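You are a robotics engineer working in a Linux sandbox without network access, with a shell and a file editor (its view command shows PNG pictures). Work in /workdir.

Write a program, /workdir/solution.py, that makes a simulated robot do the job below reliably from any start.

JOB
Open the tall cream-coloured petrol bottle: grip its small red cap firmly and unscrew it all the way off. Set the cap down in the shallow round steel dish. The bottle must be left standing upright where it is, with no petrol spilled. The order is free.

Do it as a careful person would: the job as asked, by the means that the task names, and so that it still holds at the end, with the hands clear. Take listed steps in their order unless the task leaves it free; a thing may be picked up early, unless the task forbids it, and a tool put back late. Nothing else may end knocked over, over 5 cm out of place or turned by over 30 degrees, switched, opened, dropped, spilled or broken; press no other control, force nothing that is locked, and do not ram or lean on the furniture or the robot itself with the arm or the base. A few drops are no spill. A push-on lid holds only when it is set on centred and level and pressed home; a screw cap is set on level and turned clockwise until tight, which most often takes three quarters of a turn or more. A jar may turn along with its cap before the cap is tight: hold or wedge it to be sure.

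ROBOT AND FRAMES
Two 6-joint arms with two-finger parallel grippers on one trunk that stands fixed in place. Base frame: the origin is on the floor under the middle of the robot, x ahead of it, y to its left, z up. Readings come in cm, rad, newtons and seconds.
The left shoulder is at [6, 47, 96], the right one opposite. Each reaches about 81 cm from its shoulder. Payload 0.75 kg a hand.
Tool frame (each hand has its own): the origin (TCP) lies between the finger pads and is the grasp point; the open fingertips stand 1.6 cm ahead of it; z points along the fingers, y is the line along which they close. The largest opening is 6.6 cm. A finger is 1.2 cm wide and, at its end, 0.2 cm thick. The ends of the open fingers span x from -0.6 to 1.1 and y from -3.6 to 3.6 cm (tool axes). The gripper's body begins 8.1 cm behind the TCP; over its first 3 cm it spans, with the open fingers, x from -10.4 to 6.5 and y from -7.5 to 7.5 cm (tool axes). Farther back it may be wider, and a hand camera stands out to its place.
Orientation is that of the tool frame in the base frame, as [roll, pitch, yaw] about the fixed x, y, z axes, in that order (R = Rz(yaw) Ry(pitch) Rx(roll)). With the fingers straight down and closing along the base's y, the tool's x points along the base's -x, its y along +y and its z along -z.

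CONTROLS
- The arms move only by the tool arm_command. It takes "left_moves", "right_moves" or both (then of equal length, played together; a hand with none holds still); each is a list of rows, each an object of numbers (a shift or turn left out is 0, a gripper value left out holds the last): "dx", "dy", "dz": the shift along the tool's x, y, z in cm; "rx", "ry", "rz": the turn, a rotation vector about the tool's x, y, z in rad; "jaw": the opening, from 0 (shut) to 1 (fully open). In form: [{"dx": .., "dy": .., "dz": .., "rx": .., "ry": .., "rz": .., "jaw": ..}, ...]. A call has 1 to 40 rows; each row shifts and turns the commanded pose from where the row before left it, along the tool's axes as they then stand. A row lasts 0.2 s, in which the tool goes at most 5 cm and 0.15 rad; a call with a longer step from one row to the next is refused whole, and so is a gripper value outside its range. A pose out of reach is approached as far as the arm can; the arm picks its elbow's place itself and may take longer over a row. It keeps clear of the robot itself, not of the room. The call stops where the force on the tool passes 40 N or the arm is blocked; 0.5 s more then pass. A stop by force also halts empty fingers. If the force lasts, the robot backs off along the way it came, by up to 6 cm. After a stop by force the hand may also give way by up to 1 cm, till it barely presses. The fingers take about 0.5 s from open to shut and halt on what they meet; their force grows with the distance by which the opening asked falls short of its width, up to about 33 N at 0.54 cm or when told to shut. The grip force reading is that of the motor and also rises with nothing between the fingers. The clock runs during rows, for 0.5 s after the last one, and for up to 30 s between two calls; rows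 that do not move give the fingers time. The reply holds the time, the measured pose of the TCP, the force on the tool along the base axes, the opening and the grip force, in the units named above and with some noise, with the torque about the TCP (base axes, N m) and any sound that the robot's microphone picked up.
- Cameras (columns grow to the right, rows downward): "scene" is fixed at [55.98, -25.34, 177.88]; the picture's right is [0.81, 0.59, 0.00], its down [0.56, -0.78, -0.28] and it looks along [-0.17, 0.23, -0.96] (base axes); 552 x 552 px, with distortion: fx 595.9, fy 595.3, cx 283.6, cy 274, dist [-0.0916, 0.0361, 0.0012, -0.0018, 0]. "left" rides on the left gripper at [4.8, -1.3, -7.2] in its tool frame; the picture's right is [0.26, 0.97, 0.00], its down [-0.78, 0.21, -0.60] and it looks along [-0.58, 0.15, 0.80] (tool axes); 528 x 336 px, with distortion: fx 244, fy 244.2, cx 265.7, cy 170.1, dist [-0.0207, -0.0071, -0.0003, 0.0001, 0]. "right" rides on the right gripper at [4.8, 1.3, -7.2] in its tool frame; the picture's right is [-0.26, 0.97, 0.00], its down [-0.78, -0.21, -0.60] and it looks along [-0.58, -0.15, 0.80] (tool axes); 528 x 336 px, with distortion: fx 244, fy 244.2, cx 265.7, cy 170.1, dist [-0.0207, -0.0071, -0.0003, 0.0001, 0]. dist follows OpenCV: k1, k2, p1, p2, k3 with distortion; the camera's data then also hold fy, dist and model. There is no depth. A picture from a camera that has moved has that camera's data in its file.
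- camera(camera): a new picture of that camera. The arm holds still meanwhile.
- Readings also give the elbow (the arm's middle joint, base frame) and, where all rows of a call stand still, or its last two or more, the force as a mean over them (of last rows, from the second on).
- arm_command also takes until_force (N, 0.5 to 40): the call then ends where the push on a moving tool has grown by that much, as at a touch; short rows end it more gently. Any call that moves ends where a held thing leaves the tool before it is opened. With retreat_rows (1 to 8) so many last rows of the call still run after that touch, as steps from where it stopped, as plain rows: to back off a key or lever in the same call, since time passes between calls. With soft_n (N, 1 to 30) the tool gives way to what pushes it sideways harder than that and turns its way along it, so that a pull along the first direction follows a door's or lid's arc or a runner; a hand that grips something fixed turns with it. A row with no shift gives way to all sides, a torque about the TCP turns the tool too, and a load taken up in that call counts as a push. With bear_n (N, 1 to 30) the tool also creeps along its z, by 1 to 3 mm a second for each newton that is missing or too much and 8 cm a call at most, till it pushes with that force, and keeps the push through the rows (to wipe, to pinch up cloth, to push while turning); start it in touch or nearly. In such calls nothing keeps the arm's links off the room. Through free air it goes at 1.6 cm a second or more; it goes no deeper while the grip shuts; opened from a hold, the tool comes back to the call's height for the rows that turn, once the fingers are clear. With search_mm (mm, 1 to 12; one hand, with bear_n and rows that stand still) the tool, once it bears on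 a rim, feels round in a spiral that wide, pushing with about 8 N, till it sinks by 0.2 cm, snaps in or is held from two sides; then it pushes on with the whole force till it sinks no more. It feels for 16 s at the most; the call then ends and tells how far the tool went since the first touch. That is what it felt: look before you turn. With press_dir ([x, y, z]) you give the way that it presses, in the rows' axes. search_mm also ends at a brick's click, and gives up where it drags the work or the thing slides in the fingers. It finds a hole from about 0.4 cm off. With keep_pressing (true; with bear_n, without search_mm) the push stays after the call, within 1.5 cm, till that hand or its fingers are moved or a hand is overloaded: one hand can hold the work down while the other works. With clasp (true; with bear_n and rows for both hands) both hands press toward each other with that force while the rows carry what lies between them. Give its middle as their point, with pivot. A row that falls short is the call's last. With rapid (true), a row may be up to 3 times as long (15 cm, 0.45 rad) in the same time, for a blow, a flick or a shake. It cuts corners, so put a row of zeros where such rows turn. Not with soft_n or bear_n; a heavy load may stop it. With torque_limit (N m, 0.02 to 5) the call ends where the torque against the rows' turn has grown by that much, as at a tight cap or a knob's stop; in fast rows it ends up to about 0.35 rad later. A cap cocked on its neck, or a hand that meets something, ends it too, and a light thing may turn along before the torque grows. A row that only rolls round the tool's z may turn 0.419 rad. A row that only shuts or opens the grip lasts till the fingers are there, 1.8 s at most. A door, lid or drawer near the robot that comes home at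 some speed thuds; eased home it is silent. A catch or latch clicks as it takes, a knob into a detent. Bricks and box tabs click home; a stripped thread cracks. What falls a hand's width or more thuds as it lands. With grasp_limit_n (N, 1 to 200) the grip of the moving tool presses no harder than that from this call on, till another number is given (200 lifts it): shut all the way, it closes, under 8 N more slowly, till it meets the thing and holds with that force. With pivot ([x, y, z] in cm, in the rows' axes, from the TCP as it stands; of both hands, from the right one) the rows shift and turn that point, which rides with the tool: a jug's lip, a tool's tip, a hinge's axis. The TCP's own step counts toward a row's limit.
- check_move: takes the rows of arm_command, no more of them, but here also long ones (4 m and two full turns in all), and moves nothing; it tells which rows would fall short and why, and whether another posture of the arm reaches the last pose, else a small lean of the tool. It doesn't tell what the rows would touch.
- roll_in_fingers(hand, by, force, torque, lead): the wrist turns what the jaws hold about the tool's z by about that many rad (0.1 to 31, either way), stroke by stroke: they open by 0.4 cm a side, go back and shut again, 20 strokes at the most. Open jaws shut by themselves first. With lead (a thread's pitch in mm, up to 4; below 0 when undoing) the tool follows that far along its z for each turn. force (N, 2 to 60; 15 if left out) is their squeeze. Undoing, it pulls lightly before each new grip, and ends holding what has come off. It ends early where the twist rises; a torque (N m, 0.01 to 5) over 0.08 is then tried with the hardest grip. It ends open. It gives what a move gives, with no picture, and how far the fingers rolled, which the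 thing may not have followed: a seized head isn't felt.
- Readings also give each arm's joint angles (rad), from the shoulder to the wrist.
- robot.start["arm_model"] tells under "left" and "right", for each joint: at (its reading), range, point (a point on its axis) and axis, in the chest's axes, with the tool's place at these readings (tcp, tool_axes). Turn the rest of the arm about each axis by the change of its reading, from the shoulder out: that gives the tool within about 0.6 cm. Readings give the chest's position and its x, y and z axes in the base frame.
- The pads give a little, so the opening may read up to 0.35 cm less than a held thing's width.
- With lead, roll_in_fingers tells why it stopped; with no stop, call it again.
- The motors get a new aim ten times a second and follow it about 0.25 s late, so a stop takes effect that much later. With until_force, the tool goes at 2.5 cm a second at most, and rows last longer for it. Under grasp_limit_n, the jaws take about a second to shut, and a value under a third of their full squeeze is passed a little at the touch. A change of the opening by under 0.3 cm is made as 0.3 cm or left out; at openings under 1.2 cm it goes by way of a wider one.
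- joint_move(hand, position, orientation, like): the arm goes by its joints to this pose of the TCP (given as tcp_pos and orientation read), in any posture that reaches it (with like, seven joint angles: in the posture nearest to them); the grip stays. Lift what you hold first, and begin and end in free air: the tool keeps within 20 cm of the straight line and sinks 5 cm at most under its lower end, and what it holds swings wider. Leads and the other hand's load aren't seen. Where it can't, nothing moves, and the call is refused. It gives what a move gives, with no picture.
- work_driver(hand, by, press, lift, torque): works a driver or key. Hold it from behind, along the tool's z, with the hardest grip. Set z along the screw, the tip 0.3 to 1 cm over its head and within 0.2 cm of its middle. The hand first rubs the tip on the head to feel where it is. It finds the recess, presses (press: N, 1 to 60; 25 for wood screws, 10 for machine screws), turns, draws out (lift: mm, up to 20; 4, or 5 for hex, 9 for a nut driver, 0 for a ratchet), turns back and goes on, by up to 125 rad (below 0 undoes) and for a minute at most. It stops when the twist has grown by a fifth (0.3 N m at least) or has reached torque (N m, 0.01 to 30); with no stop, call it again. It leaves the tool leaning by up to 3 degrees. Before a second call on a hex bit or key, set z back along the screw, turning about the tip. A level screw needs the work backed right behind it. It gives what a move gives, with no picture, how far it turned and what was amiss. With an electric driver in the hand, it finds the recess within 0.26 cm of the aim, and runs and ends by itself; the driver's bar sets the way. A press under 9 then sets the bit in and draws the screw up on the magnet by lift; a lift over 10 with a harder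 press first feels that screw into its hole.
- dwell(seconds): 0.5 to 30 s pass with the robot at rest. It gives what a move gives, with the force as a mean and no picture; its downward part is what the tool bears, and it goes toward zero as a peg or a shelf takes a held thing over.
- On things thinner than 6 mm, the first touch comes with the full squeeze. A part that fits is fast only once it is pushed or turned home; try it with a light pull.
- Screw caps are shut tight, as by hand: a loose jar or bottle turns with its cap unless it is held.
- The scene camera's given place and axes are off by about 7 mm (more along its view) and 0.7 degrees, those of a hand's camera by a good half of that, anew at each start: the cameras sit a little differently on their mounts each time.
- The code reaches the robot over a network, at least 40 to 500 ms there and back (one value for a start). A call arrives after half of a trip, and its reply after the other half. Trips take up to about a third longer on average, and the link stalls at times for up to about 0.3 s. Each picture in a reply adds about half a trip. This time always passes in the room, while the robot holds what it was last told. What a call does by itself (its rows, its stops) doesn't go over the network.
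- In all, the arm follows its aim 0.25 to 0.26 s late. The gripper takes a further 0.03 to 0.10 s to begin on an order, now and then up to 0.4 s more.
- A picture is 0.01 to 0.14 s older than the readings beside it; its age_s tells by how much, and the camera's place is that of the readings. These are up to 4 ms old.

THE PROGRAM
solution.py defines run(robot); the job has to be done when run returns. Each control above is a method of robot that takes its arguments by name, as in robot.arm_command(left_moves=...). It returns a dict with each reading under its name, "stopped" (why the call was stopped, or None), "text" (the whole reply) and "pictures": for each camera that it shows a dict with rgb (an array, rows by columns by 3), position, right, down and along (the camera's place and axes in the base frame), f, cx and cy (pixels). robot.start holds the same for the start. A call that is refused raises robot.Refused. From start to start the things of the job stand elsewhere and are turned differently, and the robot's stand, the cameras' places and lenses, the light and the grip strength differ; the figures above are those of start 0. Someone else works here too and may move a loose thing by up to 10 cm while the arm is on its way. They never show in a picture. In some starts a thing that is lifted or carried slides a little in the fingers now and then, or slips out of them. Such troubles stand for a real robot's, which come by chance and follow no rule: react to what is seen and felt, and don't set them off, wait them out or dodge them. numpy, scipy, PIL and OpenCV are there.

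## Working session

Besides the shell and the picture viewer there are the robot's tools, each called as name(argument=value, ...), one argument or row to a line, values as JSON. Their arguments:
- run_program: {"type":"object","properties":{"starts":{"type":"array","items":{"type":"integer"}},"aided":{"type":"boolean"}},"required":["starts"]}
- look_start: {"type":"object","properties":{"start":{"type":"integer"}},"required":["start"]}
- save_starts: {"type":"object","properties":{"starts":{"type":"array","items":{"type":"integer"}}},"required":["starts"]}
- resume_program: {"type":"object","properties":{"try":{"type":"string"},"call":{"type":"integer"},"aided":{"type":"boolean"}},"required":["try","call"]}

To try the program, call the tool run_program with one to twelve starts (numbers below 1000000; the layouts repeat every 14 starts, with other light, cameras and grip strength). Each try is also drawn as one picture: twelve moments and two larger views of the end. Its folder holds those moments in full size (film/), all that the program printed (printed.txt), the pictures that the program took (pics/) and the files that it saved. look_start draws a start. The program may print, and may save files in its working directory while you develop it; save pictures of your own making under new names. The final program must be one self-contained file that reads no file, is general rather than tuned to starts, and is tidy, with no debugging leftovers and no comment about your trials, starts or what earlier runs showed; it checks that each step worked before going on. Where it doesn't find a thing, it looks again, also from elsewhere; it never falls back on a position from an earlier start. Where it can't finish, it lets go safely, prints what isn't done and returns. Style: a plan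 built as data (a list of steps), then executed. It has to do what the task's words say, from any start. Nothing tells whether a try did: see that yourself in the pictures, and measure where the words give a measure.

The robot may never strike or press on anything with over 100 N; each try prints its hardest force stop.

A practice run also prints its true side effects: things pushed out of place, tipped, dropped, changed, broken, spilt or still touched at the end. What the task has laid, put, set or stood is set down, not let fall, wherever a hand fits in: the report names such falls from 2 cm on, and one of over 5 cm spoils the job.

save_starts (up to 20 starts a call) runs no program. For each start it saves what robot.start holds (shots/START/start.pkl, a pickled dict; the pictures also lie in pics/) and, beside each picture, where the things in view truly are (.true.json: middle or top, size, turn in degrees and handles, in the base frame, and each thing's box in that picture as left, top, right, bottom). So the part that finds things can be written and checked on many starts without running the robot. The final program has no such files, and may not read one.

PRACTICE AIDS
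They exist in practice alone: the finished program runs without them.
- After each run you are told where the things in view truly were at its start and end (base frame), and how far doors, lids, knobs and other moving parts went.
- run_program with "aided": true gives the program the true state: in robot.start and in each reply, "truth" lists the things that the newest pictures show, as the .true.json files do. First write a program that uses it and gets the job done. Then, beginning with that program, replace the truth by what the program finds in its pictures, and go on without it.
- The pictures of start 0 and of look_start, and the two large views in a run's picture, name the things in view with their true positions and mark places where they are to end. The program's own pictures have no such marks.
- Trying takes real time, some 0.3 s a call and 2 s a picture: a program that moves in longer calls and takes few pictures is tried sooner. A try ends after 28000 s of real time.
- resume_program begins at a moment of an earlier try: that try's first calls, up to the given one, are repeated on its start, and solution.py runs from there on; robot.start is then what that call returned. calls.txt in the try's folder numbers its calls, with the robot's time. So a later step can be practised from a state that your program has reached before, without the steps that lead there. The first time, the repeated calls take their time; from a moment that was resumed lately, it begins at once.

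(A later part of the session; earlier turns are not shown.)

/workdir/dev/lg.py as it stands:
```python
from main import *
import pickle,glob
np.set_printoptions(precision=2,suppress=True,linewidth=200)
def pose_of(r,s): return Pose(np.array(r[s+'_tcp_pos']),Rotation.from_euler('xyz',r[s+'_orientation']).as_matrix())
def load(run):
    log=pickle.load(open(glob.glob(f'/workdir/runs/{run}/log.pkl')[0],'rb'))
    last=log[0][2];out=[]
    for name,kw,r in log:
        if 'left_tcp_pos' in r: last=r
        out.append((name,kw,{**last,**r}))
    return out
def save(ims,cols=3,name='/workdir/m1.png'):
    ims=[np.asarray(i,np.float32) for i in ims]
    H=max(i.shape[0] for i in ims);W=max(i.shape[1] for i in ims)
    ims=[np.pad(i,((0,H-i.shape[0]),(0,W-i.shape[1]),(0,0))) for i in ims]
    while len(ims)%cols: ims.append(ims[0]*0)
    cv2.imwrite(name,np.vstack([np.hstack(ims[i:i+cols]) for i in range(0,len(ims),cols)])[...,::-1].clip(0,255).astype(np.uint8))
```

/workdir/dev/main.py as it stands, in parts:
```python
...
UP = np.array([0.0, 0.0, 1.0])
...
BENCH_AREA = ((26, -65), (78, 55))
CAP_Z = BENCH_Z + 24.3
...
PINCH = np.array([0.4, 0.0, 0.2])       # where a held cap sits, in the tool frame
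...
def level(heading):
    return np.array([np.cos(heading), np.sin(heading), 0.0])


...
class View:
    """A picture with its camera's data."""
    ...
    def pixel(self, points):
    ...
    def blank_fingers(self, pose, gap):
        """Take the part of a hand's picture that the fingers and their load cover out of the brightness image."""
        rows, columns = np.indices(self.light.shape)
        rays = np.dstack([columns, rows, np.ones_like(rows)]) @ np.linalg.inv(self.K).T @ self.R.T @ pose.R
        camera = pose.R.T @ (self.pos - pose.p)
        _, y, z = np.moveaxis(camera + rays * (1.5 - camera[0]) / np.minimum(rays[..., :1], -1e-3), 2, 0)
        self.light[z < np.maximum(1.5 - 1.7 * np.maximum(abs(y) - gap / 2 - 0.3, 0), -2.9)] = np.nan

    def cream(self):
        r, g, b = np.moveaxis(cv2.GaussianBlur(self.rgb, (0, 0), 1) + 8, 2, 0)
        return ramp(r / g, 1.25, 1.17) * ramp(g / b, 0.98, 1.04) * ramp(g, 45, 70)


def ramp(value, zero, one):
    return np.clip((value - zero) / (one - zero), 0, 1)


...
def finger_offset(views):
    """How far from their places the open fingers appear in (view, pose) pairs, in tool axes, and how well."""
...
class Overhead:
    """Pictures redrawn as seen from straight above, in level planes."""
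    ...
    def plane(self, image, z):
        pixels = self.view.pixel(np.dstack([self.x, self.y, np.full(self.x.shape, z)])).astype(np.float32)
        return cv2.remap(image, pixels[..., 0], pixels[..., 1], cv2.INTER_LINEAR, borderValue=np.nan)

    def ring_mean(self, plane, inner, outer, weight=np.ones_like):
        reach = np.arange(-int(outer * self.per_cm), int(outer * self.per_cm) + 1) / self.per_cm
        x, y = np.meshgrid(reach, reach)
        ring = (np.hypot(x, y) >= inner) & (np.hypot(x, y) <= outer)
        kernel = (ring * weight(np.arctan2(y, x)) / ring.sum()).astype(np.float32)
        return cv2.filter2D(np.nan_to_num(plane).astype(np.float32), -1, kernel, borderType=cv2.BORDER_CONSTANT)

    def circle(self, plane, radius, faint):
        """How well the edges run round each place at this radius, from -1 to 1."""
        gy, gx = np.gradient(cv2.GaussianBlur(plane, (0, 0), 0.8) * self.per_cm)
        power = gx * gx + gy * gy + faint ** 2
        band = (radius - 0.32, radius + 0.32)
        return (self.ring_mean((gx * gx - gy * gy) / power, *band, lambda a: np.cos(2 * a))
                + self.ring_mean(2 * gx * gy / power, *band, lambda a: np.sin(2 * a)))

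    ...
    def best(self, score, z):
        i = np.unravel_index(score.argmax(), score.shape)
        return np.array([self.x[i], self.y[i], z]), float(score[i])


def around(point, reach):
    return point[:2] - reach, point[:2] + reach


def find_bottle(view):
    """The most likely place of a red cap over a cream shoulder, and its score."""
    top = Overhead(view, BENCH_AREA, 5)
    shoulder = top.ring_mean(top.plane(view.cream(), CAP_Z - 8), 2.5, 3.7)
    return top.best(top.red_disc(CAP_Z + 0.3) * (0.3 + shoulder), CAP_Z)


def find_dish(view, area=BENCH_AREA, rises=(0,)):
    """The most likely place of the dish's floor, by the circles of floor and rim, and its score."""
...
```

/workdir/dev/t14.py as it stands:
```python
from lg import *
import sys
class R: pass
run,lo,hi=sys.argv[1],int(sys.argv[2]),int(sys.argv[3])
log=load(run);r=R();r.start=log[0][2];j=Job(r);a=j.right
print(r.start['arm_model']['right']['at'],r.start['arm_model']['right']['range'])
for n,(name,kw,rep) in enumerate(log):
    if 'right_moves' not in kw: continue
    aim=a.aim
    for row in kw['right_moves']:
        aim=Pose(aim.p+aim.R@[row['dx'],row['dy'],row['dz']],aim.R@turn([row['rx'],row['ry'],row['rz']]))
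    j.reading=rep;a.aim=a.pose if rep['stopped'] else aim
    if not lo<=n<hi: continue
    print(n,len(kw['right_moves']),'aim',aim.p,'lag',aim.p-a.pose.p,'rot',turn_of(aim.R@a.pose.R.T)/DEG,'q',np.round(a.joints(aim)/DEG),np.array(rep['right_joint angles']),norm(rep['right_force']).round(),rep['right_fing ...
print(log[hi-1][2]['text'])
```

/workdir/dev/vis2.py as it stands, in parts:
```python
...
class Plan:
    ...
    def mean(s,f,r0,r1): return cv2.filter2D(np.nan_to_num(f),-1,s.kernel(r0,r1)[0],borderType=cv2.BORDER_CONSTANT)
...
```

View /workdir/runs/008_start2/film.png

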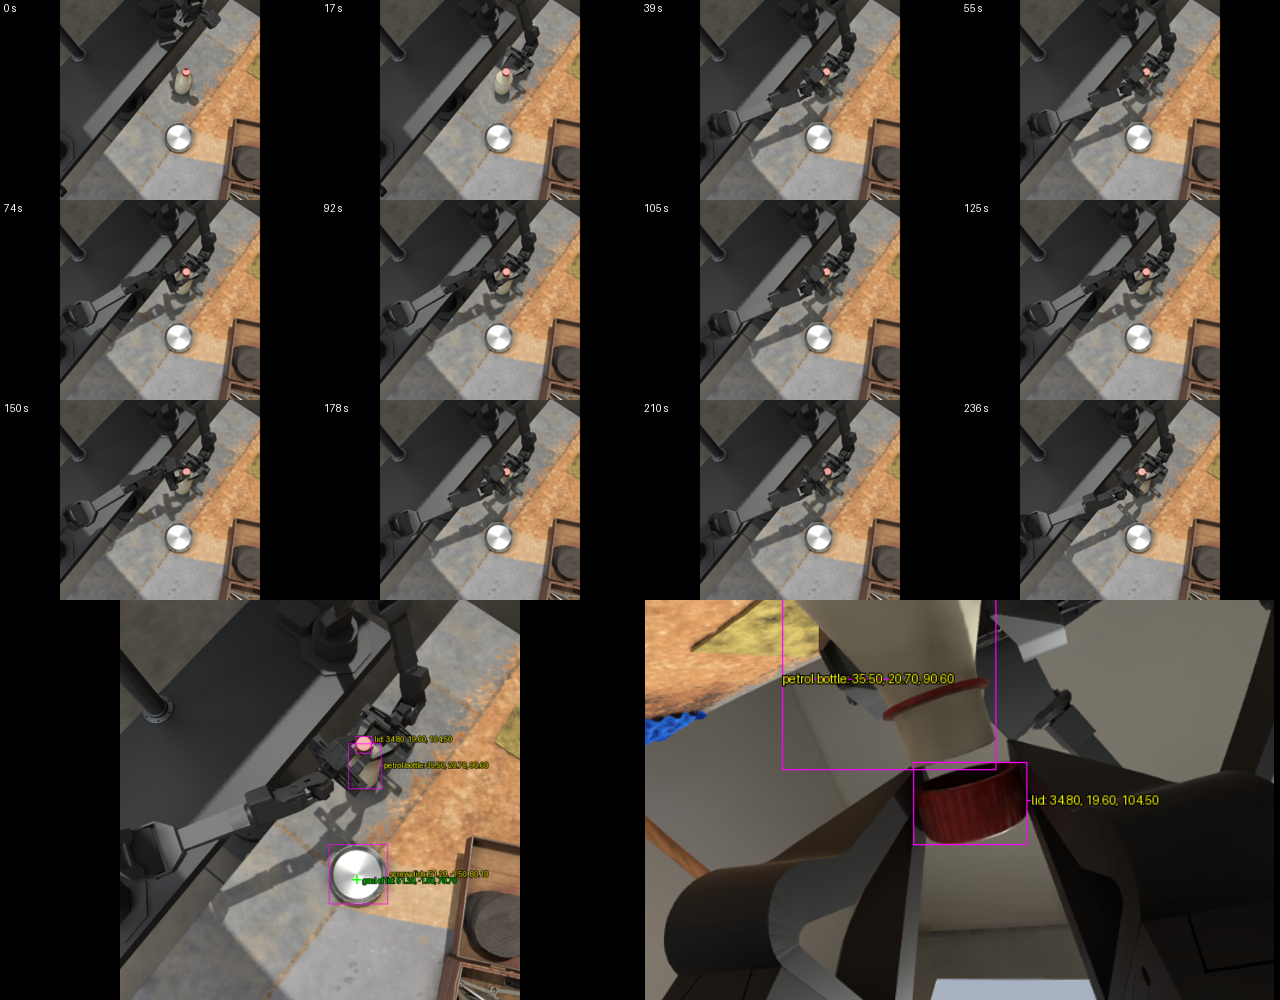

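```bash
cd /workdir/dev && python3 t14.py 008_start2 75 187 | cut -c1-200 | head -75
```

```text
[-0.00052, -0.3365, 0.0, 1.58563, -0.00087, 1.90049, -0.00401] [[-3.05433, 3.05433], [-1.81514, 1.22173], [0.0, 0.0], [0.03491, 3.10669], [-3.05433, 3.05433], [-1.8326, 2.19911], [-3.05433, 3.05433]]
75 6 aim [ 35.86  21.83 104.97] lag [-0.08 -0.17  1.77] rot [ 1.98  0.8  -0.5 ] q [ 62.  29.   2.  35.  27. -38.] [ 1.09  0.9   0.    0.65  0.59  0.49 -0.67] 20.0 3.12
77 4 aim [ 35.86  21.83 103.17] lag [-0.22 -0.27 -0.  ] rot [ 0.11  1.08 -0.25] q [ 62.  29.  -1.  39.  25. -42.] [ 1.09  0.9   0.    0.68  0.66  0.44 -0.73] 19.0 3.12
78 3 aim [ 35.86  21.83 103.17] lag [-0.18 -0.25  0.03] rot [ 0.29  1.14 -0.44] q [ 62.  29.  -1.  39.  25. -42.] [ 1.09  0.9   0.    0.68  0.67  0.45 -0.74] 11.0 5.61
80 7 aim [ 35.31  22.09 103.32] lag [-0.17 -0.04  0.9 ] rot [ 1.06  0.17 -0.3 ] q [ 71.  29.  -1. -39.  25.  42.] [ 1.24  0.89  0.    0.71 -0.66  0.43  0.7 ] 26.0 5.61
82 3 aim [ 35.07  22.01 104.21] lag [-0.18 -0.13  1.8 ] rot [ 1.68 -0.24 -0.13] q [ 71.  29.   0. -37.  26.  40.] [ 1.24  0.89  0.    0.7  -0.64  0.45  0.68] 17.0 5.61
84 3 aim [ 35.07  21.93 105.13] lag [-0.15 -0.19  1.99] rot [ 1.8  -0.27 -0.31] q [ 71.  29.   2. -36.  27.  38.] [ 1.24  0.89  0.    0.68 -0.61  0.47  0.65] 19.0 5.61
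86 3 aim [ 35.07  21.93 105.13] lag [-0.22 -0.12  1.97] rot [ 1.93 -0.51 -0.01] q [ 71.  29.   2. -36.  27.  38.] [ 1.24  0.89  0.    0.67 -0.6   0.48  0.64] 30.0 3.12
87 11 aim [ 35.88  21.83 103.19] lag [-0.04 -0.12  0.16] rot [ 0.52  1.17 -0.28] q [ 62.  29.  -1.  39.  25. -42.] [ 1.09  0.89  0.    0.7   0.66  0.44 -0.74] 27.0 3.12
88 6 aim [ 35.88  21.83 104.99] lag [-0.07 -0.21  1.93] rot [ 2.    0.56 -0.57] q [ 62.  29.   2.  35.  28. -38.] [ 1.09  0.91  0.    0.64  0.59  0.49 -0.66] 35.0 3.12
90 4 aim [ 35.88  21.83 103.19] lag [-0.23 -0.29  0.16] rot [ 0.1   0.67 -0.18] q [ 62.  29.  -1.  39.  25. -42.] [ 1.09  0.9   0.    0.67  0.66  0.45 -0.73] 22.0 3.09
91 3 aim [ 35.88  21.83 103.19] lag [-0.18 -0.23  0.58] rot [ 0.73  0.22 -0.12] q [ 62.  29.  -1.  39.  25. -42.] [ 1.09  0.9   0.    0.68  0.65  0.45 -0.72] 8.0 5.61
93 7 aim [ 35.31  22.05 103.34] lag [-0.23 -0.07  0.91] rot [ 0.98 -0.17 -0.13] q [ 71.  29.  -1. -39.  25.  42.] [ 1.24  0.89  0.    0.7  -0.65  0.44  0.69] 28.0 5.61
95 3 aim [ 34.99  21.9  104.26] lag [-0.26 -0.24  1.89] rot [ 1.69 -0.13  0.08] q [ 71.  30.  -0. -38.  26.  41.] [ 1.24  0.89  0.    0.7  -0.65  0.46  0.69] 19.0 5.61
97 4 aim [ 34.98  21.78 105.27] lag [-0.25 -0.32  2.35] rot [ 1.93 -0.28  0.13] q [ 71.  30.   1. -36.  27.  39.] [ 1.24  0.89  0.    0.68 -0.62  0.48  0.66] 17.0 5.61
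99 2 aim [ 35.03  21.69 105.74] lag [-0.16 -0.37  2.66] rot [ 2.15 -0.37  0.07] q [ 71.  30.   2. -35.  27.  38.] [ 1.24  0.89  0.    0.67 -0.61  0.49  0.64] 14.0 5.61
101 2 aim [ 35.15  21.63 106.04] lag [-0.03 -0.45  2.49] rot [ 2.05 -0.31 -0.05] q [ 71.  30.   3. -34.  28.  37.] [ 1.24  0.89  0.    0.66 -0.59  0.5   0.63] 6.0 5.61
102 3 aim [ 35.15  21.63 106.04] lag [-0.12 -0.37  2.51] rot [ 2.39 -0.42 -0.01] q [ 71.  30.   3. -34.  28.  37.] [ 1.24  0.89  0.    0.65 -0.58  0.5   0.62] 13.0 3.15
103 11 aim [ 35.87  21.83 103.2 ] lag [-0.1  -0.14 -0.18] rot [ 0.32  1.41 -0.37] q [ 62.  29.  -1.  39.  25. -42.] [ 1.09  0.89  0.    0.69  0.66  0.44 -0.74] 25.0 3.12
104 6 aim [ 35.87  21.83 105.  ] lag [-0.09 -0.18  1.57] rot [ 1.87  0.91 -0.74] q [ 62.  29.   2.  35.  28. -38.] [ 1.09  0.91  0.    0.63  0.59  0.5  -0.66] 33.0 3.12
106 4 aim [ 35.87  21.83 103.2 ] lag [-0.23 -0.26 -0.18] rot [ 0.01  1.24 -0.5 ] q [ 62.  29.  -1.  39.  25. -42.] [ 1.09  0.9   0.    0.67  0.66  0.45 -0.73] 21.0 3.12
107 3 aim [ 35.87  21.83 103.2 ] lag [-0.19 -0.24 -0.15] rot [ 0.19  1.29 -0.69] q [ 62.  29.  -1.  39.  25. -42.] [ 1.09  0.9   0.    0.67  0.66  0.45 -0.74] 14.0 5.61
109 7 aim [ 35.31  21.99 103.37] lag [-0.26 -0.16  0.82] rot [ 1.06  0.16 -0.01] q [ 71.  29.  -1. -39.  25.  42.] [ 1.24  0.89  0.    0.7  -0.66  0.44  0.7 ] 19.0 5.61
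111 3 aim [ 35.    21.87 104.2 ] lag [-0.3  -0.22  1.88] rot [ 1.79 -0.19  0.13] q [ 71.  30.  -0. -38.  25.  41.] [ 1.24  0.89  0.    0.7  -0.65  0.46  0.69] 14.0 5.61
113 4 aim [ 34.94  21.84 105.26] lag [-0.25 -0.25  2.28] rot [ 2.08 -0.28  0.17] q [ 71.  30.   2. -36.  27.  39.] [ 1.24  0.89  0.    0.67 -0.62  0.48  0.65] 19.0 5.61
115 2 aim [ 35.08  21.82 105.68] lag [-0.14 -0.32  1.72] rot [ 1.65 -0.1   0.08] q [ 71.  30.   3. -35.  28.  37.] [ 1.24  0.89  0.    0.64 -0.59  0.5   0.63] 23.0 5.61
117 3 aim [ 35.21  21.75 105.11] lag [ 0.01 -0.45  1.25] rot [ 1.48  0.07 -0.16] q [ 71.  30.   1. -36.  27.  38.] [ 1.24  0.89  0.    0.65 -0.6   0.49  0.64] 8.0 5.61
118 3 aim [ 35.21  21.75 105.11] lag [-0.12 -0.41  1.48] rot [ 1.47  0.17 -0.11] q [ 71.  30.   1. -36.  27.  38.] [ 1.24  0.89  0.    0.66 -0.61  0.48  0.64] 12.0 3.12
119 11 aim [ 35.91  21.85 103.24] lag [-0.09 -0.21 -0.28] rot [ 0.31  1.28 -0.41] q [ 62.  28.  -1.  39.  25. -42.] [ 1.09  0.89  0.    0.67  0.64  0.45 -0.72] 28.0 3.12
120 6 aim [ 35.91  21.85 105.04] lag [-0.08 -0.24  1.49] rot [ 1.63  0.81 -0.66] q [ 62.  28.   3.  35.  28. -37.] [ 1.09  0.91  0.    0.62  0.58  0.5  -0.65] 32.0 3.12
122 4 aim [ 35.91  21.85 103.24] lag [-0.22 -0.32 -0.29] rot [-0.15  0.93 -0.33] q [ 62.  28.  -1.  39.  25. -42.] [ 1.09  0.9   0.    0.66  0.65  0.45 -0.72] 19.0 3.12
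123 3 aim [ 35.91  21.85 103.24] lag [-0.18 -0.29 -0.26] rot [ 0.07  0.85 -0.56] q [ 62.  28.  -1.  39.  25. -42.] [ 1.09  0.9   0.    0.66  0.65  0.46 -0.72] 17.0 5.61
125 7 aim [ 35.35  22.06 103.39] lag [-0.22 -0.22  0.91] rot [1.1  0.01 0.  ] q [ 71.  29.  -1. -38.  25.  41.] [ 1.24  0.9   0.    0.68 -0.64  0.45  0.69] 27.0 5.61
127 3 aim [ 35.05  21.86 104.31] lag [-0.33 -0.4   2.04] rot [ 1.61 -0.25  0.1 ] q [ 71.  30.  -0. -38.  26.  41.] [ 1.24  0.9   0.    0.68 -0.64  0.46  0.68] 5.0 5.61
129 4 aim [ 34.94  21.66 105.43] lag [-0.36 -0.46  3.53] rot [ 2.76 -0.59  0.15] q [ 71.  31.   1. -36.  27.  39.] [ 1.24  0.9   0.    0.68 -0.62  0.48  0.66] 10.0 5.61
131 4 aim [ 34.9   21.62 106.92] lag [-0.32 -0.51  3.06] rot [ 2.56 -0.48  0.1 ] q [ 71.  31.   4. -33.  29.  35.] [ 1.24  0.9   0.    0.62 -0.56  0.53  0.59] 14.0 5.61
133 2 aim [ 35.06  21.57 106.52] lag [-0.17 -0.61  2.61] rot [ 2.33 -0.31  0.04] q [ 71.  31.   3. -34.  28.  36.] [ 1.24  0.9   0.    0.62 -0.57  0.52  0.6 ] 22.0 5.61
134 3 aim [ 35.06  21.57 106.52] lag [-0.28 -0.55  2.93] rot [ 2.43 -0.47 -0.06] q [ 71.  31.   3. -34.  28.  36.] [ 1.24  0.9   0.    0.63 -0.56  0.52  0.6 ] 5.0 3.15
135 11 aim [ 35.9   21.83 103.26] lag [-0.13 -0.19 -0.19] rot [ 0.31  1.31 -0.3 ] q [ 62.  29.  -1.  39.  25. -42.] [ 1.09  0.89  0.    0.68  0.65  0.45 -0.72] 25.0 3.15
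136 6 aim [ 35.9   21.83 105.06] lag [-0.14 -0.23  1.58] rot [ 1.92  0.79 -0.66] q [ 62.  28.   3.  35.  28. -37.] [ 1.09  0.91  0.    0.61  0.58  0.51 -0.65] 35.0 3.15
138 4 aim [ 35.9   21.83 103.26] lag [-0.28 -0.35 -0.2 ] rot [-0.03  0.91 -0.39] q [ 62.  29.  -1.  39.  25. -42.] [ 1.09  0.9   0.    0.65  0.65  0.46 -0.72] 21.0 3.15
139 3 aim [ 35.9   21.83 103.26] lag [-0.23 -0.32 -0.17] rot [ 0.14  0.88 -0.51] q [ 62.  29.  -1.  39.  25. -42.] [ 1.09  0.9   0.    0.65  0.65  0.46 -0.72] 16.0 5.64
141 7 aim [ 35.38  22.06 103.46] lag [-0.29 -0.16  0.97] rot [ 1.2  -0.05 -0.17] q [ 71.  29.  -1. -38.  25.  41.] [ 1.23  0.9   0.    0.68 -0.63  0.45  0.67] 26.0 5.64
143 4 aim [ 35.    21.91 104.41] lag [-0.38 -0.39  2.07] rot [ 1.61 -0.15 -0.08] q [ 71.  30.   0. -38.  26.  40.] [ 1.24  0.9   0.    0.68 -0.63  0.46  0.67] 4.0 5.64
145 4 aim [ 34.88  21.68 105.52] lag [-0.38 -0.5   3.57] rot [ 2.64 -0.55 -0.19] q [ 71.  31.   2. -36.  27.  39.] [ 1.24  0.9   0.    0.68 -0.61  0.47  0.65] 8.0 5.64
147 5 aim [ 34.89  21.56 107.03] lag [-0.34 -0.51  4.  ] rot [ 3.19 -0.77 -0.21] q [ 71.  31.   4. -33.  29.  35.] [ 1.24  0.9   0.    0.64 -0.56  0.52  0.59] 9.0 5.64
149 2 aim [ 35.03  21.57 107.49] lag [-0.19 -0.59  3.03] rot [ 2.49 -0.48 -0.24] q [ 71.  30.   6. -32.  30.  34.] [ 1.24  0.9   0.    0.6  -0.53  0.54  0.56] 14.0 5.64
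150 3 aim [ 35.03  21.57 107.49] lag [-0.3  -0.52  3.03] rot [ 2.4  -0.61 -0.1 ] q [ 71.  30.   6. -32.  30.  34.] [ 1.24  0.9   0.    0.6  -0.53  0.54  0.56] 2.0 3.15
151 11 aim [ 35.93  21.86 103.31] lag [-0.13 -0.18 -1.03] rot [-0.38  1.29 -0.27] q [ 62.  28.  -1.  39.  25. -42.] [ 1.09  0.89  0.    0.66  0.64  0.46 -0.71] 27.0 3.15
152 6 aim [ 35.93  21.86 105.11] lag [-0.13 -0.22  0.76] rot [ 1.27  0.76 -0.58] q [ 62.  28.   3.  35.  28. -37.] [ 1.09  0.91  0.    0.59  0.57  0.52 -0.64] 30.0 3.15
154 4 aim [ 35.93  21.86 103.31] lag [-0.25 -0.29 -1.02] rot [-0.54  1.   -0.45] q [ 62.  28.  -1.  39.  25. -42.] [ 1.09  0.9   0.    0.64  0.65  0.46 -0.71] 20.0 3.15
155 3 aim [ 35.93  21.86 103.31] lag [-0.18 -0.27 -1.08] rot [-0.58  0.78 -0.58] q [ 62.  28.  -1.  39.  25. -42.] [ 1.09  0.9   0.    0.64  0.65  0.47 -0.71] 9.0 5.55
157 7 aim [ 35.36  22.06 103.48] lag [-0.24 -0.22  0.9 ] rot [ 1.1   0.02 -0.28] q [ 71.  29.  -1. -38.  25.  41.] [ 1.24  0.9   0.    0.68 -0.63  0.45  0.67] 28.0 5.55
159 3 aim [ 35.03  21.83 104.35] lag [-0.36 -0.45  1.9 ] rot [ 1.52 -0.08 -0.08] q [ 71.  30.  -0. -38.  25.  41.] [ 1.24  0.9   0.    0.68 -0.63  0.46  0.67] 15.0 5.55
161 4 aim [ 34.95  21.64 105.37] lag [-0.36 -0.48  3.3 ] rot [ 2.79 -0.65 -0.19] q [ 71.  31.   1. -36.  27.  39.] [ 1.24  0.9   0.    0.68 -0.6   0.48  0.64] 10.0 5.55
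163 4 aim [ 34.95  21.62 106.78] lag [-0.32 -0.5   3.07] rot [ 2.61 -0.61 -0.12] q [ 71.  31.   4. -33.  29.  36.] [ 1.24  0.9   0.    0.62 -0.56  0.52  0.59] 13.0 5.55
165 3 aim [ 34.95  21.62 106.78] lag [-0.36 -0.45  3.06] rot [ 2.68 -0.71  0.06] q [ 71.  31.   4. -33.  29.  36.] [ 1.24  0.9   0.    0.62 -0.56  0.52  0.59] 15.0 3.15
166 11 aim [ 35.95  21.86 103.35] lag [-0.18 -0.22 -0.24] rot [ 0.29  1.14 -0.27] q [ 62.  28.  -1.  39.  25. -42.] [ 1.09  0.9   0.    0.66  0.64  0.46 -0.71] 28.0 3.15
167 6 aim [ 35.95  21.86 105.15] lag [-0.19 -0.27  1.52] rot [ 1.79  0.71 -0.87] q [ 62.  28.   3.  34.  28. -37.] [ 1.09  0.92  0.    0.59  0.57  0.52 -0.64] 35.0 3.15
169 4 aim [ 35.95  21.86 103.35] lag [-0.35 -0.4  -0.25] rot [-0.02  1.   -0.58] q [ 62.  28.  -1.  39.  25. -42.] [ 1.09  0.92  0.    0.63  0.64  0.47 -0.71] 22.0 3.12
170 3 aim [ 35.95  21.86 103.35] lag [-0.36 -0.37 -0.28] rot [-0.02  1.04 -0.53] q [ 62.  28.  -1.  39.  25. -42.] [ 1.09  0.91  0.    0.63  0.64  0.47 -0.71] 10.0 5.64
172 7 aim [ 35.4   22.09 103.49] lag [-0.32 -0.19  0.93] rot [ 1.21 -0.23 -0.14] q [ 71.  29.  -1. -38.  25.  41.] [ 1.23  0.91  0.    0.66 -0.61  0.46  0.66] 27.0 5.64
174 4 aim [ 34.99  21.87 104.39] lag [-0.43 -0.49  2.28] rot [ 1.73 -0.27 -0.19] q [ 71.  30.   0. -38.  26.  41.] [ 1.24  0.91  0.    0.67 -0.62  0.46  0.67] 18.0 5.64
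176 4 aim [ 34.83  21.55 105.77] lag [-0.4  -0.62  4.12] rot [ 3.28 -0.83 -0.21] q [ 71.  31.   2. -36.  27.  39.] [ 1.24  0.91  0.    0.67 -0.59  0.49  0.63] 16.0 5.64
178 5 aim [ 34.91  21.48 107.64] lag [-0.28 -0.71  3.47] rot [ 2.87 -0.73 -0.18] q [ 71.  31.   5. -32.  30.  34.] [ 1.24  0.91  0.    0.59 -0.53  0.55  0.55] 10.0 5.64
180 3 aim [ 35.17  21.37 107.02] lag [-0.1  -0.79  3.86] rot [ 3.24 -0.79 -0.38] q [ 71.  31.   4. -33.  29.  35.] [ 1.24  0.91  0.    0.62 -0.54  0.52  0.57] 36.0 5.64
181 3 aim [ 35.17  21.37 107.02] lag [-0.17 -0.75  3.97] rot [ 3.25 -0.88 -0.49] q [ 71.  31.   4. -33.  29.  35.] [ 1.24  0.91  0.    0.63 -0.54  0.52  0.57] 16.0 3.09
182 11 aim [ 35.96  21.91 103.35] lag [-0.11 -0.25  0.4 ] rot [ 0.64  0.09 -0.21] q [ 62.  28.  -1.  38.  25. -41.] [ 1.09  0.91  0.    0.66  0.64  0.46 -0.69] 28.0 3.09
183 6 aim [ 35.96  21.91 105.15] lag [-0.17 -0.3   1.36] rot [ 1.5  -0.3  -0.41] q [ 62.  28.   3.  34.  28. -37.] [ 1.09  0.93  0.    0.58  0.56  0.52 -0.61] 34.0 3.09
185 6 aim [ 35.96  21.91 107.35] lag [-0.49 -0.6   3.45] rot [ 3.01 -0.85 -0.44] q [ 62.  30.   1.  46.  22. -48.] [ 1.08  0.92  0.    0.64  0.75  0.43 -0.79] 24.0 3.09
186 10 aim [ 34.41  14.06 108.35] lag [-0.21 -5.68  3.82] rot [ 2.37 -0.86 -1.28] q [ 60.  51. -12.  83.  19. -87.] [ 1.08  0.73  0.    0.98  1.09  0.34 -1.15] 21.0 3.09
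clock: 236.1
left_tcp_pos: [35.68, 20.82, 99.1]
left_orientation: [-0.171, -1.407, 1.71]
left_force: [-2.8, 0.4, 0.9]
```

```bash
cd /workdir/dev && cat > t15.py <<'E'
from lg import *
import main
ims=[]
for run,ns in (('008_start1',(70,72)),('008_start3',(79,81)),('008_start4',(77,85)),('008_start8',(73,75)),('008_start10',(90,92))):
    log=load(run)
    off,sc=finger_offset([(View(log[i][2]['pictures']['right']),pose_of(log[i][2],'right')) for i in(0,4)])
    T={}
    for n,(name,kw,r) in enumerate(log):
        for x in r.get('truth',[]):T[x['name']]=np.array(x['centre'])
        if n not in ns: continue
        v=View(r['pictures']['right']);p=pose_of(r,'right');v.pos=v.pos-p.R@off;v.blank_fingers(p,r['right_finger_gap'])
        d=T['screw dish']+(p.p+p.R@PINCH-T['lid']);f,s=find_dish(v,around(d,12),(-1,0,1))
        print(run,n,'offset',d-T['screw dish'],'err',f[:2]-d[:2],round(s,2))
        im=v.rgb.copy()
        for c,col in((d+[0,0,-2.1],(0,255,0)),):
          for rad,h in((6.25,.3),(7.3,4.2)):
            px=v.pixel(c+np.array([rad*level(a)+h*UP for a in np.arange(0,6.28,.06)]))
            for q in px:
                if abs(q).max()<2000: cv2.circle(im,tuple(q.round().astype(int)),1,col,-1)
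        ims.append(im[:240])
save(ims,3)
E
python3 t15.py
```

```text
008_start1 70 offset [ 0.15 -0.21  0.32] err [1.25 1.  ] 0.3
008_start1 72 offset [ 0.35 -0.28  0.46] err [0.25 0.5 ] 0.25
008_start3 79 offset [ 0.26 -0.33 -0.58] err [ 1.75 -1.25] 0.25
008_start3 81 offset [ 0.1  -0.24 -0.7 ] err [ 1.75 -0.25] 0.13
008_start4 77 offset [-0.17  0.78  0.64] err [1.   0.75] 0.27
008_start4 85 offset [-0.24  0.82  0.64] err [0.75 0.5 ] 0.18
008_start8 73 offset [0.12 0.15 0.07] err [1.75 1.  ] 0.3
008_start8 75 offset [0.16 0.08 0.1 ] err [-1.5   0.25] 0.19
008_start10 90 offset [ 0.08  0.26 -0.3 ] err [1.25 0.  ] 0.31
008_start10 92 offset [ 0.13  0.27 -0.31] err [0.75 0.  ] 0.2
```

View /workdir/m1.png

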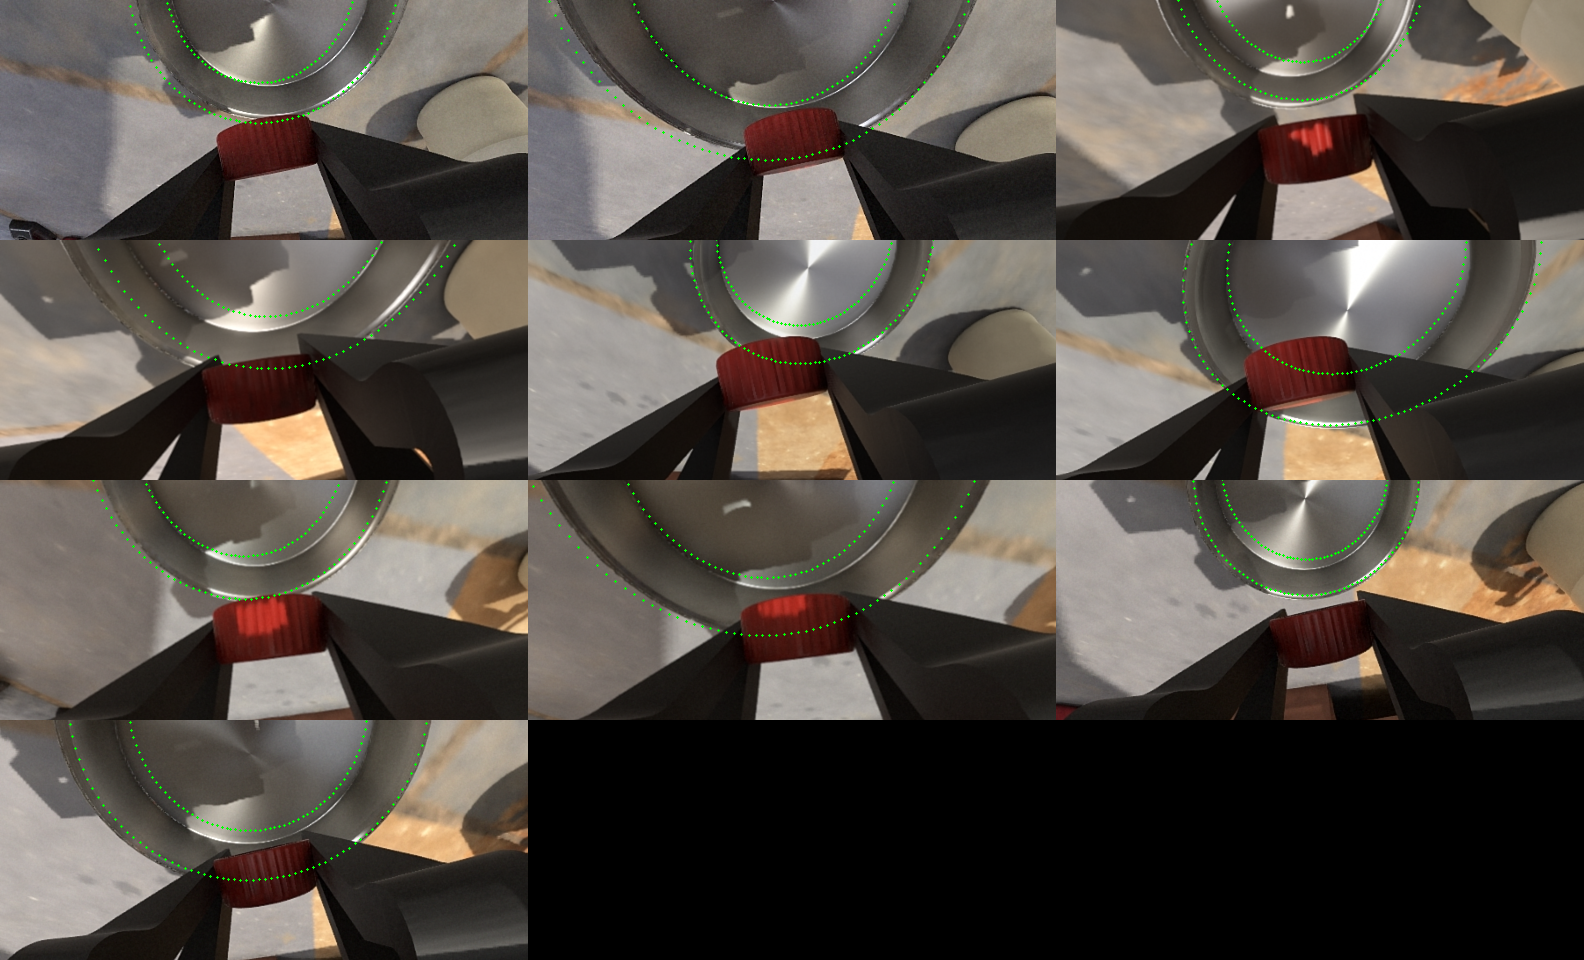

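```bash
cd /workdir/dev && cat > t16.py <<'E'
from lg import *
import main
D=[]
for run,ns in (('008_start1',(70,72)),('008_start3',(79,81)),('008_start4',(77,85)),('008_start8',(73,75)),('008_start10',(90,92))):
    log=load(run)
    off,sc=finger_offset([(View(log[i][2]['pictures']['right']),pose_of(log[i][2],'right')) for i in(0,4)])
    T={}
    for n,(name,kw,r) in enumerate(log):
        for x in r.get('truth',[]):T[x['name']]=np.array(x['centre'])
        if n not in ns: continue
        v=View(r['pictures']['right']);p=pose_of(r,'right');v.pos=v.pos-p.R@off;v.blank_fingers(p,r['right_finger_gap'])
        D.append((v,T['screw dish']+(p.p+p.R@PINCH-T['lid'])))
S=[View(pickle.load(open(f'../shots/{i}/start.pkl','rb'))['pictures']['scene']) for i in range(0,80,5)]
C=[find_dish(v)[0] for v in S]
for fr,fh,rr,rh in [(6.25,.3,7.3,4.2)]+[(fr,1.4,rr,4.2) for fr in(6.0,6.15,6.3) for rr in (7.1,7.3,7.5)]:
    main.DISH_FLOOR_R,main.DISH_FLOOR_H,main.DISH_RIM_R,main.DISH_RIM_H=fr,fh,rr,rh
    R=[(*find_dish(v,around(d,12),np.arange(-2,2.1,.5)),d) for v,d in D]
    e=np.array([f[:2]-d[:2] for f,s,d in R])
    print(fr,fh,rr,rh,np.array([s for f,s,d in R]),e.mean(0),e.std(0),np.mean([find_dish(v,around(c,3))[1] for v,c in zip(S,C)]).round(3))
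E
python3 t16.py
```

```text
6.25 0.3 7.3 4.2 [0.3  0.25 0.26 0.14 0.29 0.18 0.3  0.22 0.33 0.2 ] [1.02 0.27] [0.9  0.67] 0.667
6.0 1.4 7.1 4.2 [0.31 0.21 0.29 0.13 0.31 0.18 0.28 0.18 0.34 0.18] [ 0.65 -0.1 ] [0.77 0.71] 0.617
6.0 1.4 7.3 4.2 [0.3  0.22 0.27 0.14 0.31 0.19 0.28 0.19 0.33 0.2 ] [0.6 0.2] [0.96 0.55] 0.62
6.0 1.4 7.5 4.2 [0.3  0.25 0.26 0.14 0.3  0.19 0.29 0.2  0.33 0.21] [0.57 0.12] [0.94 0.55] 0.603
6.15 1.4 7.1 4.2 [0.3  0.2  0.28 0.14 0.3  0.18 0.28 0.17 0.33 0.17] [0.35 0.05] [0.87 0.55] 0.666
6.15 1.4 7.3 4.2 [0.29 0.21 0.28 0.14 0.31 0.19 0.28 0.18 0.33 0.18] [0.78 0.07] [0.93 0.61] 0.673
6.15 1.4 7.5 4.2 [0.3  0.22 0.27 0.14 0.31 0.19 0.29 0.2  0.34 0.19] [0.72 0.22] [1.03 0.61] 0.655
6.3 1.4 7.1 4.2 [0.31 0.2  0.27 0.13 0.26 0.18 0.27 0.16 0.33 0.19] [0.62 0.02] [0.39 0.66] 0.683
6.3 1.4 7.3 4.2 [0.3  0.21 0.28 0.14 0.28 0.18 0.26 0.17 0.32 0.18] [0.65 0.07] [0.9 0.6] 0.691
6.3 1.4 7.5 4.2 [0.29 0.22 0.27 0.14 0.3  0.19 0.28 0.18 0.33 0.18] [0.42 0.17] [1.07 0.6 ] 0.672
```

```bash
cd /workdir/dev && cat > t17.py <<'E'
from lg import *
ims=[]
for run in ('007_start0','008_start1','008_start3','008_start4','008_start8','008_start10'):
    log=load(run);r=log[-1][2];v=View(r['pictures']['scene']);T={x['name']:np.array(x['centre']) for x in r['truth']}
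    b=T['petrol bottle']+[0,0,11.9];p,s=find_bottle(v);print(run,p-b,s)
    top=Overhead(v,BENCH_AREA,5)
    sh=top.ring_mean(top.plane(v.cream(),CAP_Z-8),2.5,3.7);red=ramp(top.plane(v.red,CAP_Z-1.2),.01,.07)
    sc=top.ring_mean(red,1.5,2.0)*(1-top.ring_mean(red,2.5,3.3))*sh
    p,s=top.best(sc,CAP_Z);print('   ring',p-b,s,sc[np.hypot(top.x-b[0],top.y-b[1])>5].max())
    for c in (b,T['lid']):
        q=v.pixel(c).astype(int);ims.append(cv2.resize(v.rgb[q[1]-40:q[1]+40,q[0]-40:q[0]+40],(260,260),interpolation=cv2.INTER_CUBIC))
save(ims,6)
E
python3 t17.py; python3 t8.py 2>&1 | tail -12
```

```text
007_start0 [  7.8 -21.4  -0. ] 0.22209076583385468
   ring [ 0.4  0.8 -0. ] 0.30817753076553345 0.15705831
008_start1 [ -1.9 -17.9  -0. ] 0.23108169436454773
   ring [ 0.7 -0.5 -0. ] 0.15406851470470428 0.13444595
008_start3 [ -5.2 -20.   -0. ] 0.3503475487232208
   ring [ -4.  -19.8  -0. ] 0.2820573151111603 0.28205732
008_start4 [  3.4 -21.3  -0. ] 0.3951699435710907
   ring [  3.4 -22.7  -0. ] 0.3619444668292999 0.36194447
008_start8 [  3.8 -27.1  -0. ] 0.16877877712249756
   ring [ 0.8  1.7 -0. ] 0.3408837914466858 0.15498415
008_start10 [  3.9 -24.2  -0. ] 0.35605767369270325
   ring [-0.9 -0.4 -0. ] 0.3002341687679291 0.20389745
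13 66.5 [35.   18.71 86.71] [0.  0.  1.5] [38.54 70.  ] 8.3 1.1 0.2
[14.5   0.    0.02  0.    0.79  0.18] [8.66 0.01 0.01 0.02 0.05 0.02] [29.    0.02  0.03  0.05  0.88  0.27] 0.6174394488334656
[[74.    0.21  0.42]
 [31.    0.81  0.43]
 [79.    0.7   0.46]
 [23.    0.89  0.49]]
max [79.    2.17  0.8 ]
[[14.    1.    0.18  0.05]
 [44.    0.72  0.2   0.03]
 [22.    1.4   0.29  0.09]
 [47.    0.51  0.38  0.  ]]
max [79.    2.06  1.14  0.22]
```

View /workdir/m1.png

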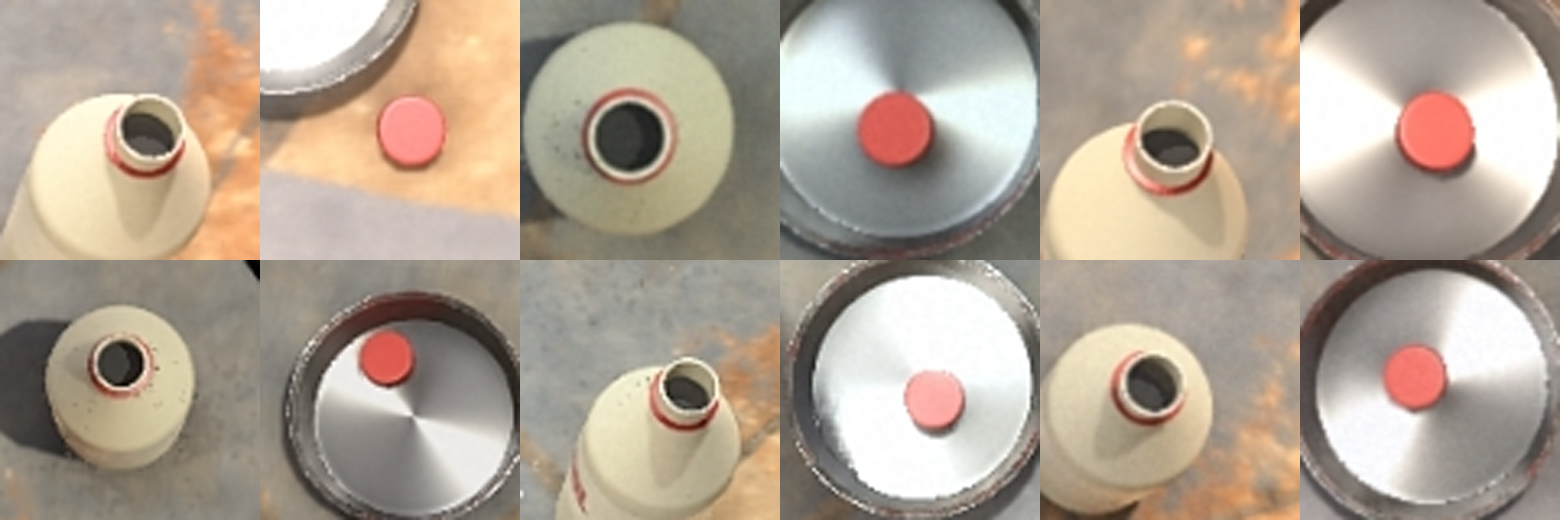

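```bash
cd /workdir/dev && cp main.py main_v1.py && cat > t18.py <<'E'
from lg import *
for run in ('007_start0','008_start1','008_start3','008_start4','008_start8','008_start10'):
    log=load(run)
    for r in (log[-1][2],log[5][2]):
        v=View(r['pictures']['scene']);T={x['name']:np.array(x['centre']) for x in r['truth']}
        b=T['petrol bottle']+[0,0,11.9]
        top=Overhead(v,BENCH_AREA,5)
        sh=top.ring_mean(top.plane(v.cream(),CAP_Z-8),2.5,3.7)
        lip=top.plane(v.light,CAP_Z+.5)
        dark=top.ring_mean(top.plane(v.light,CAP_Z-8),2.5,3.7)-top.ring_mean(lip,0,0.9)
        sc=sh*ramp(dark,0.1,0.5)*top.circle(lip,1.35,0.3).clip(0)*(1-top.ring_mean(ramp(top.plane(v.red,CAP_Z+.5),.01,.07),0,.9))
        p,s=top.best(sc,CAP_Z);print(run,p-b,round(s,2),sc[np.hypot(top.x-b[0],top.y-b[1])>5].max().round(2))
E
python3 t18.py
```

```text
007_start0 [ 0.6 -0.2 -0. ] 0.57 0.3
007_start0 [-2.3 21.  -0. ] 0.29 0.29
008_start1 [ 0.3 -0.7 -0. ] 0.67 0.18
008_start1 [ 1.6 -5.7 -0. ] 0.18 0.18
008_start3 [-0.2 -0.8 -0. ] 0.46 0.33
008_start3 [ 1.6 16.7 -0. ] 0.35 0.35
008_start4 [-0.6 -1.5 -0. ] 0.62 0.28
008_start4 [ 5.  -1.8 -0. ] 0.26 0.26
008_start8 [ 1.   0.9 -0. ] 0.53 0.36
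008_start8 [-19.2 -49.4  -0. ] 0.34 0.34
008_start10 [-0.5 -1.2 -0. ] 0.66 0.28
008_start10 [-0.1 14.5 -0. ] 0.28 0.28
```

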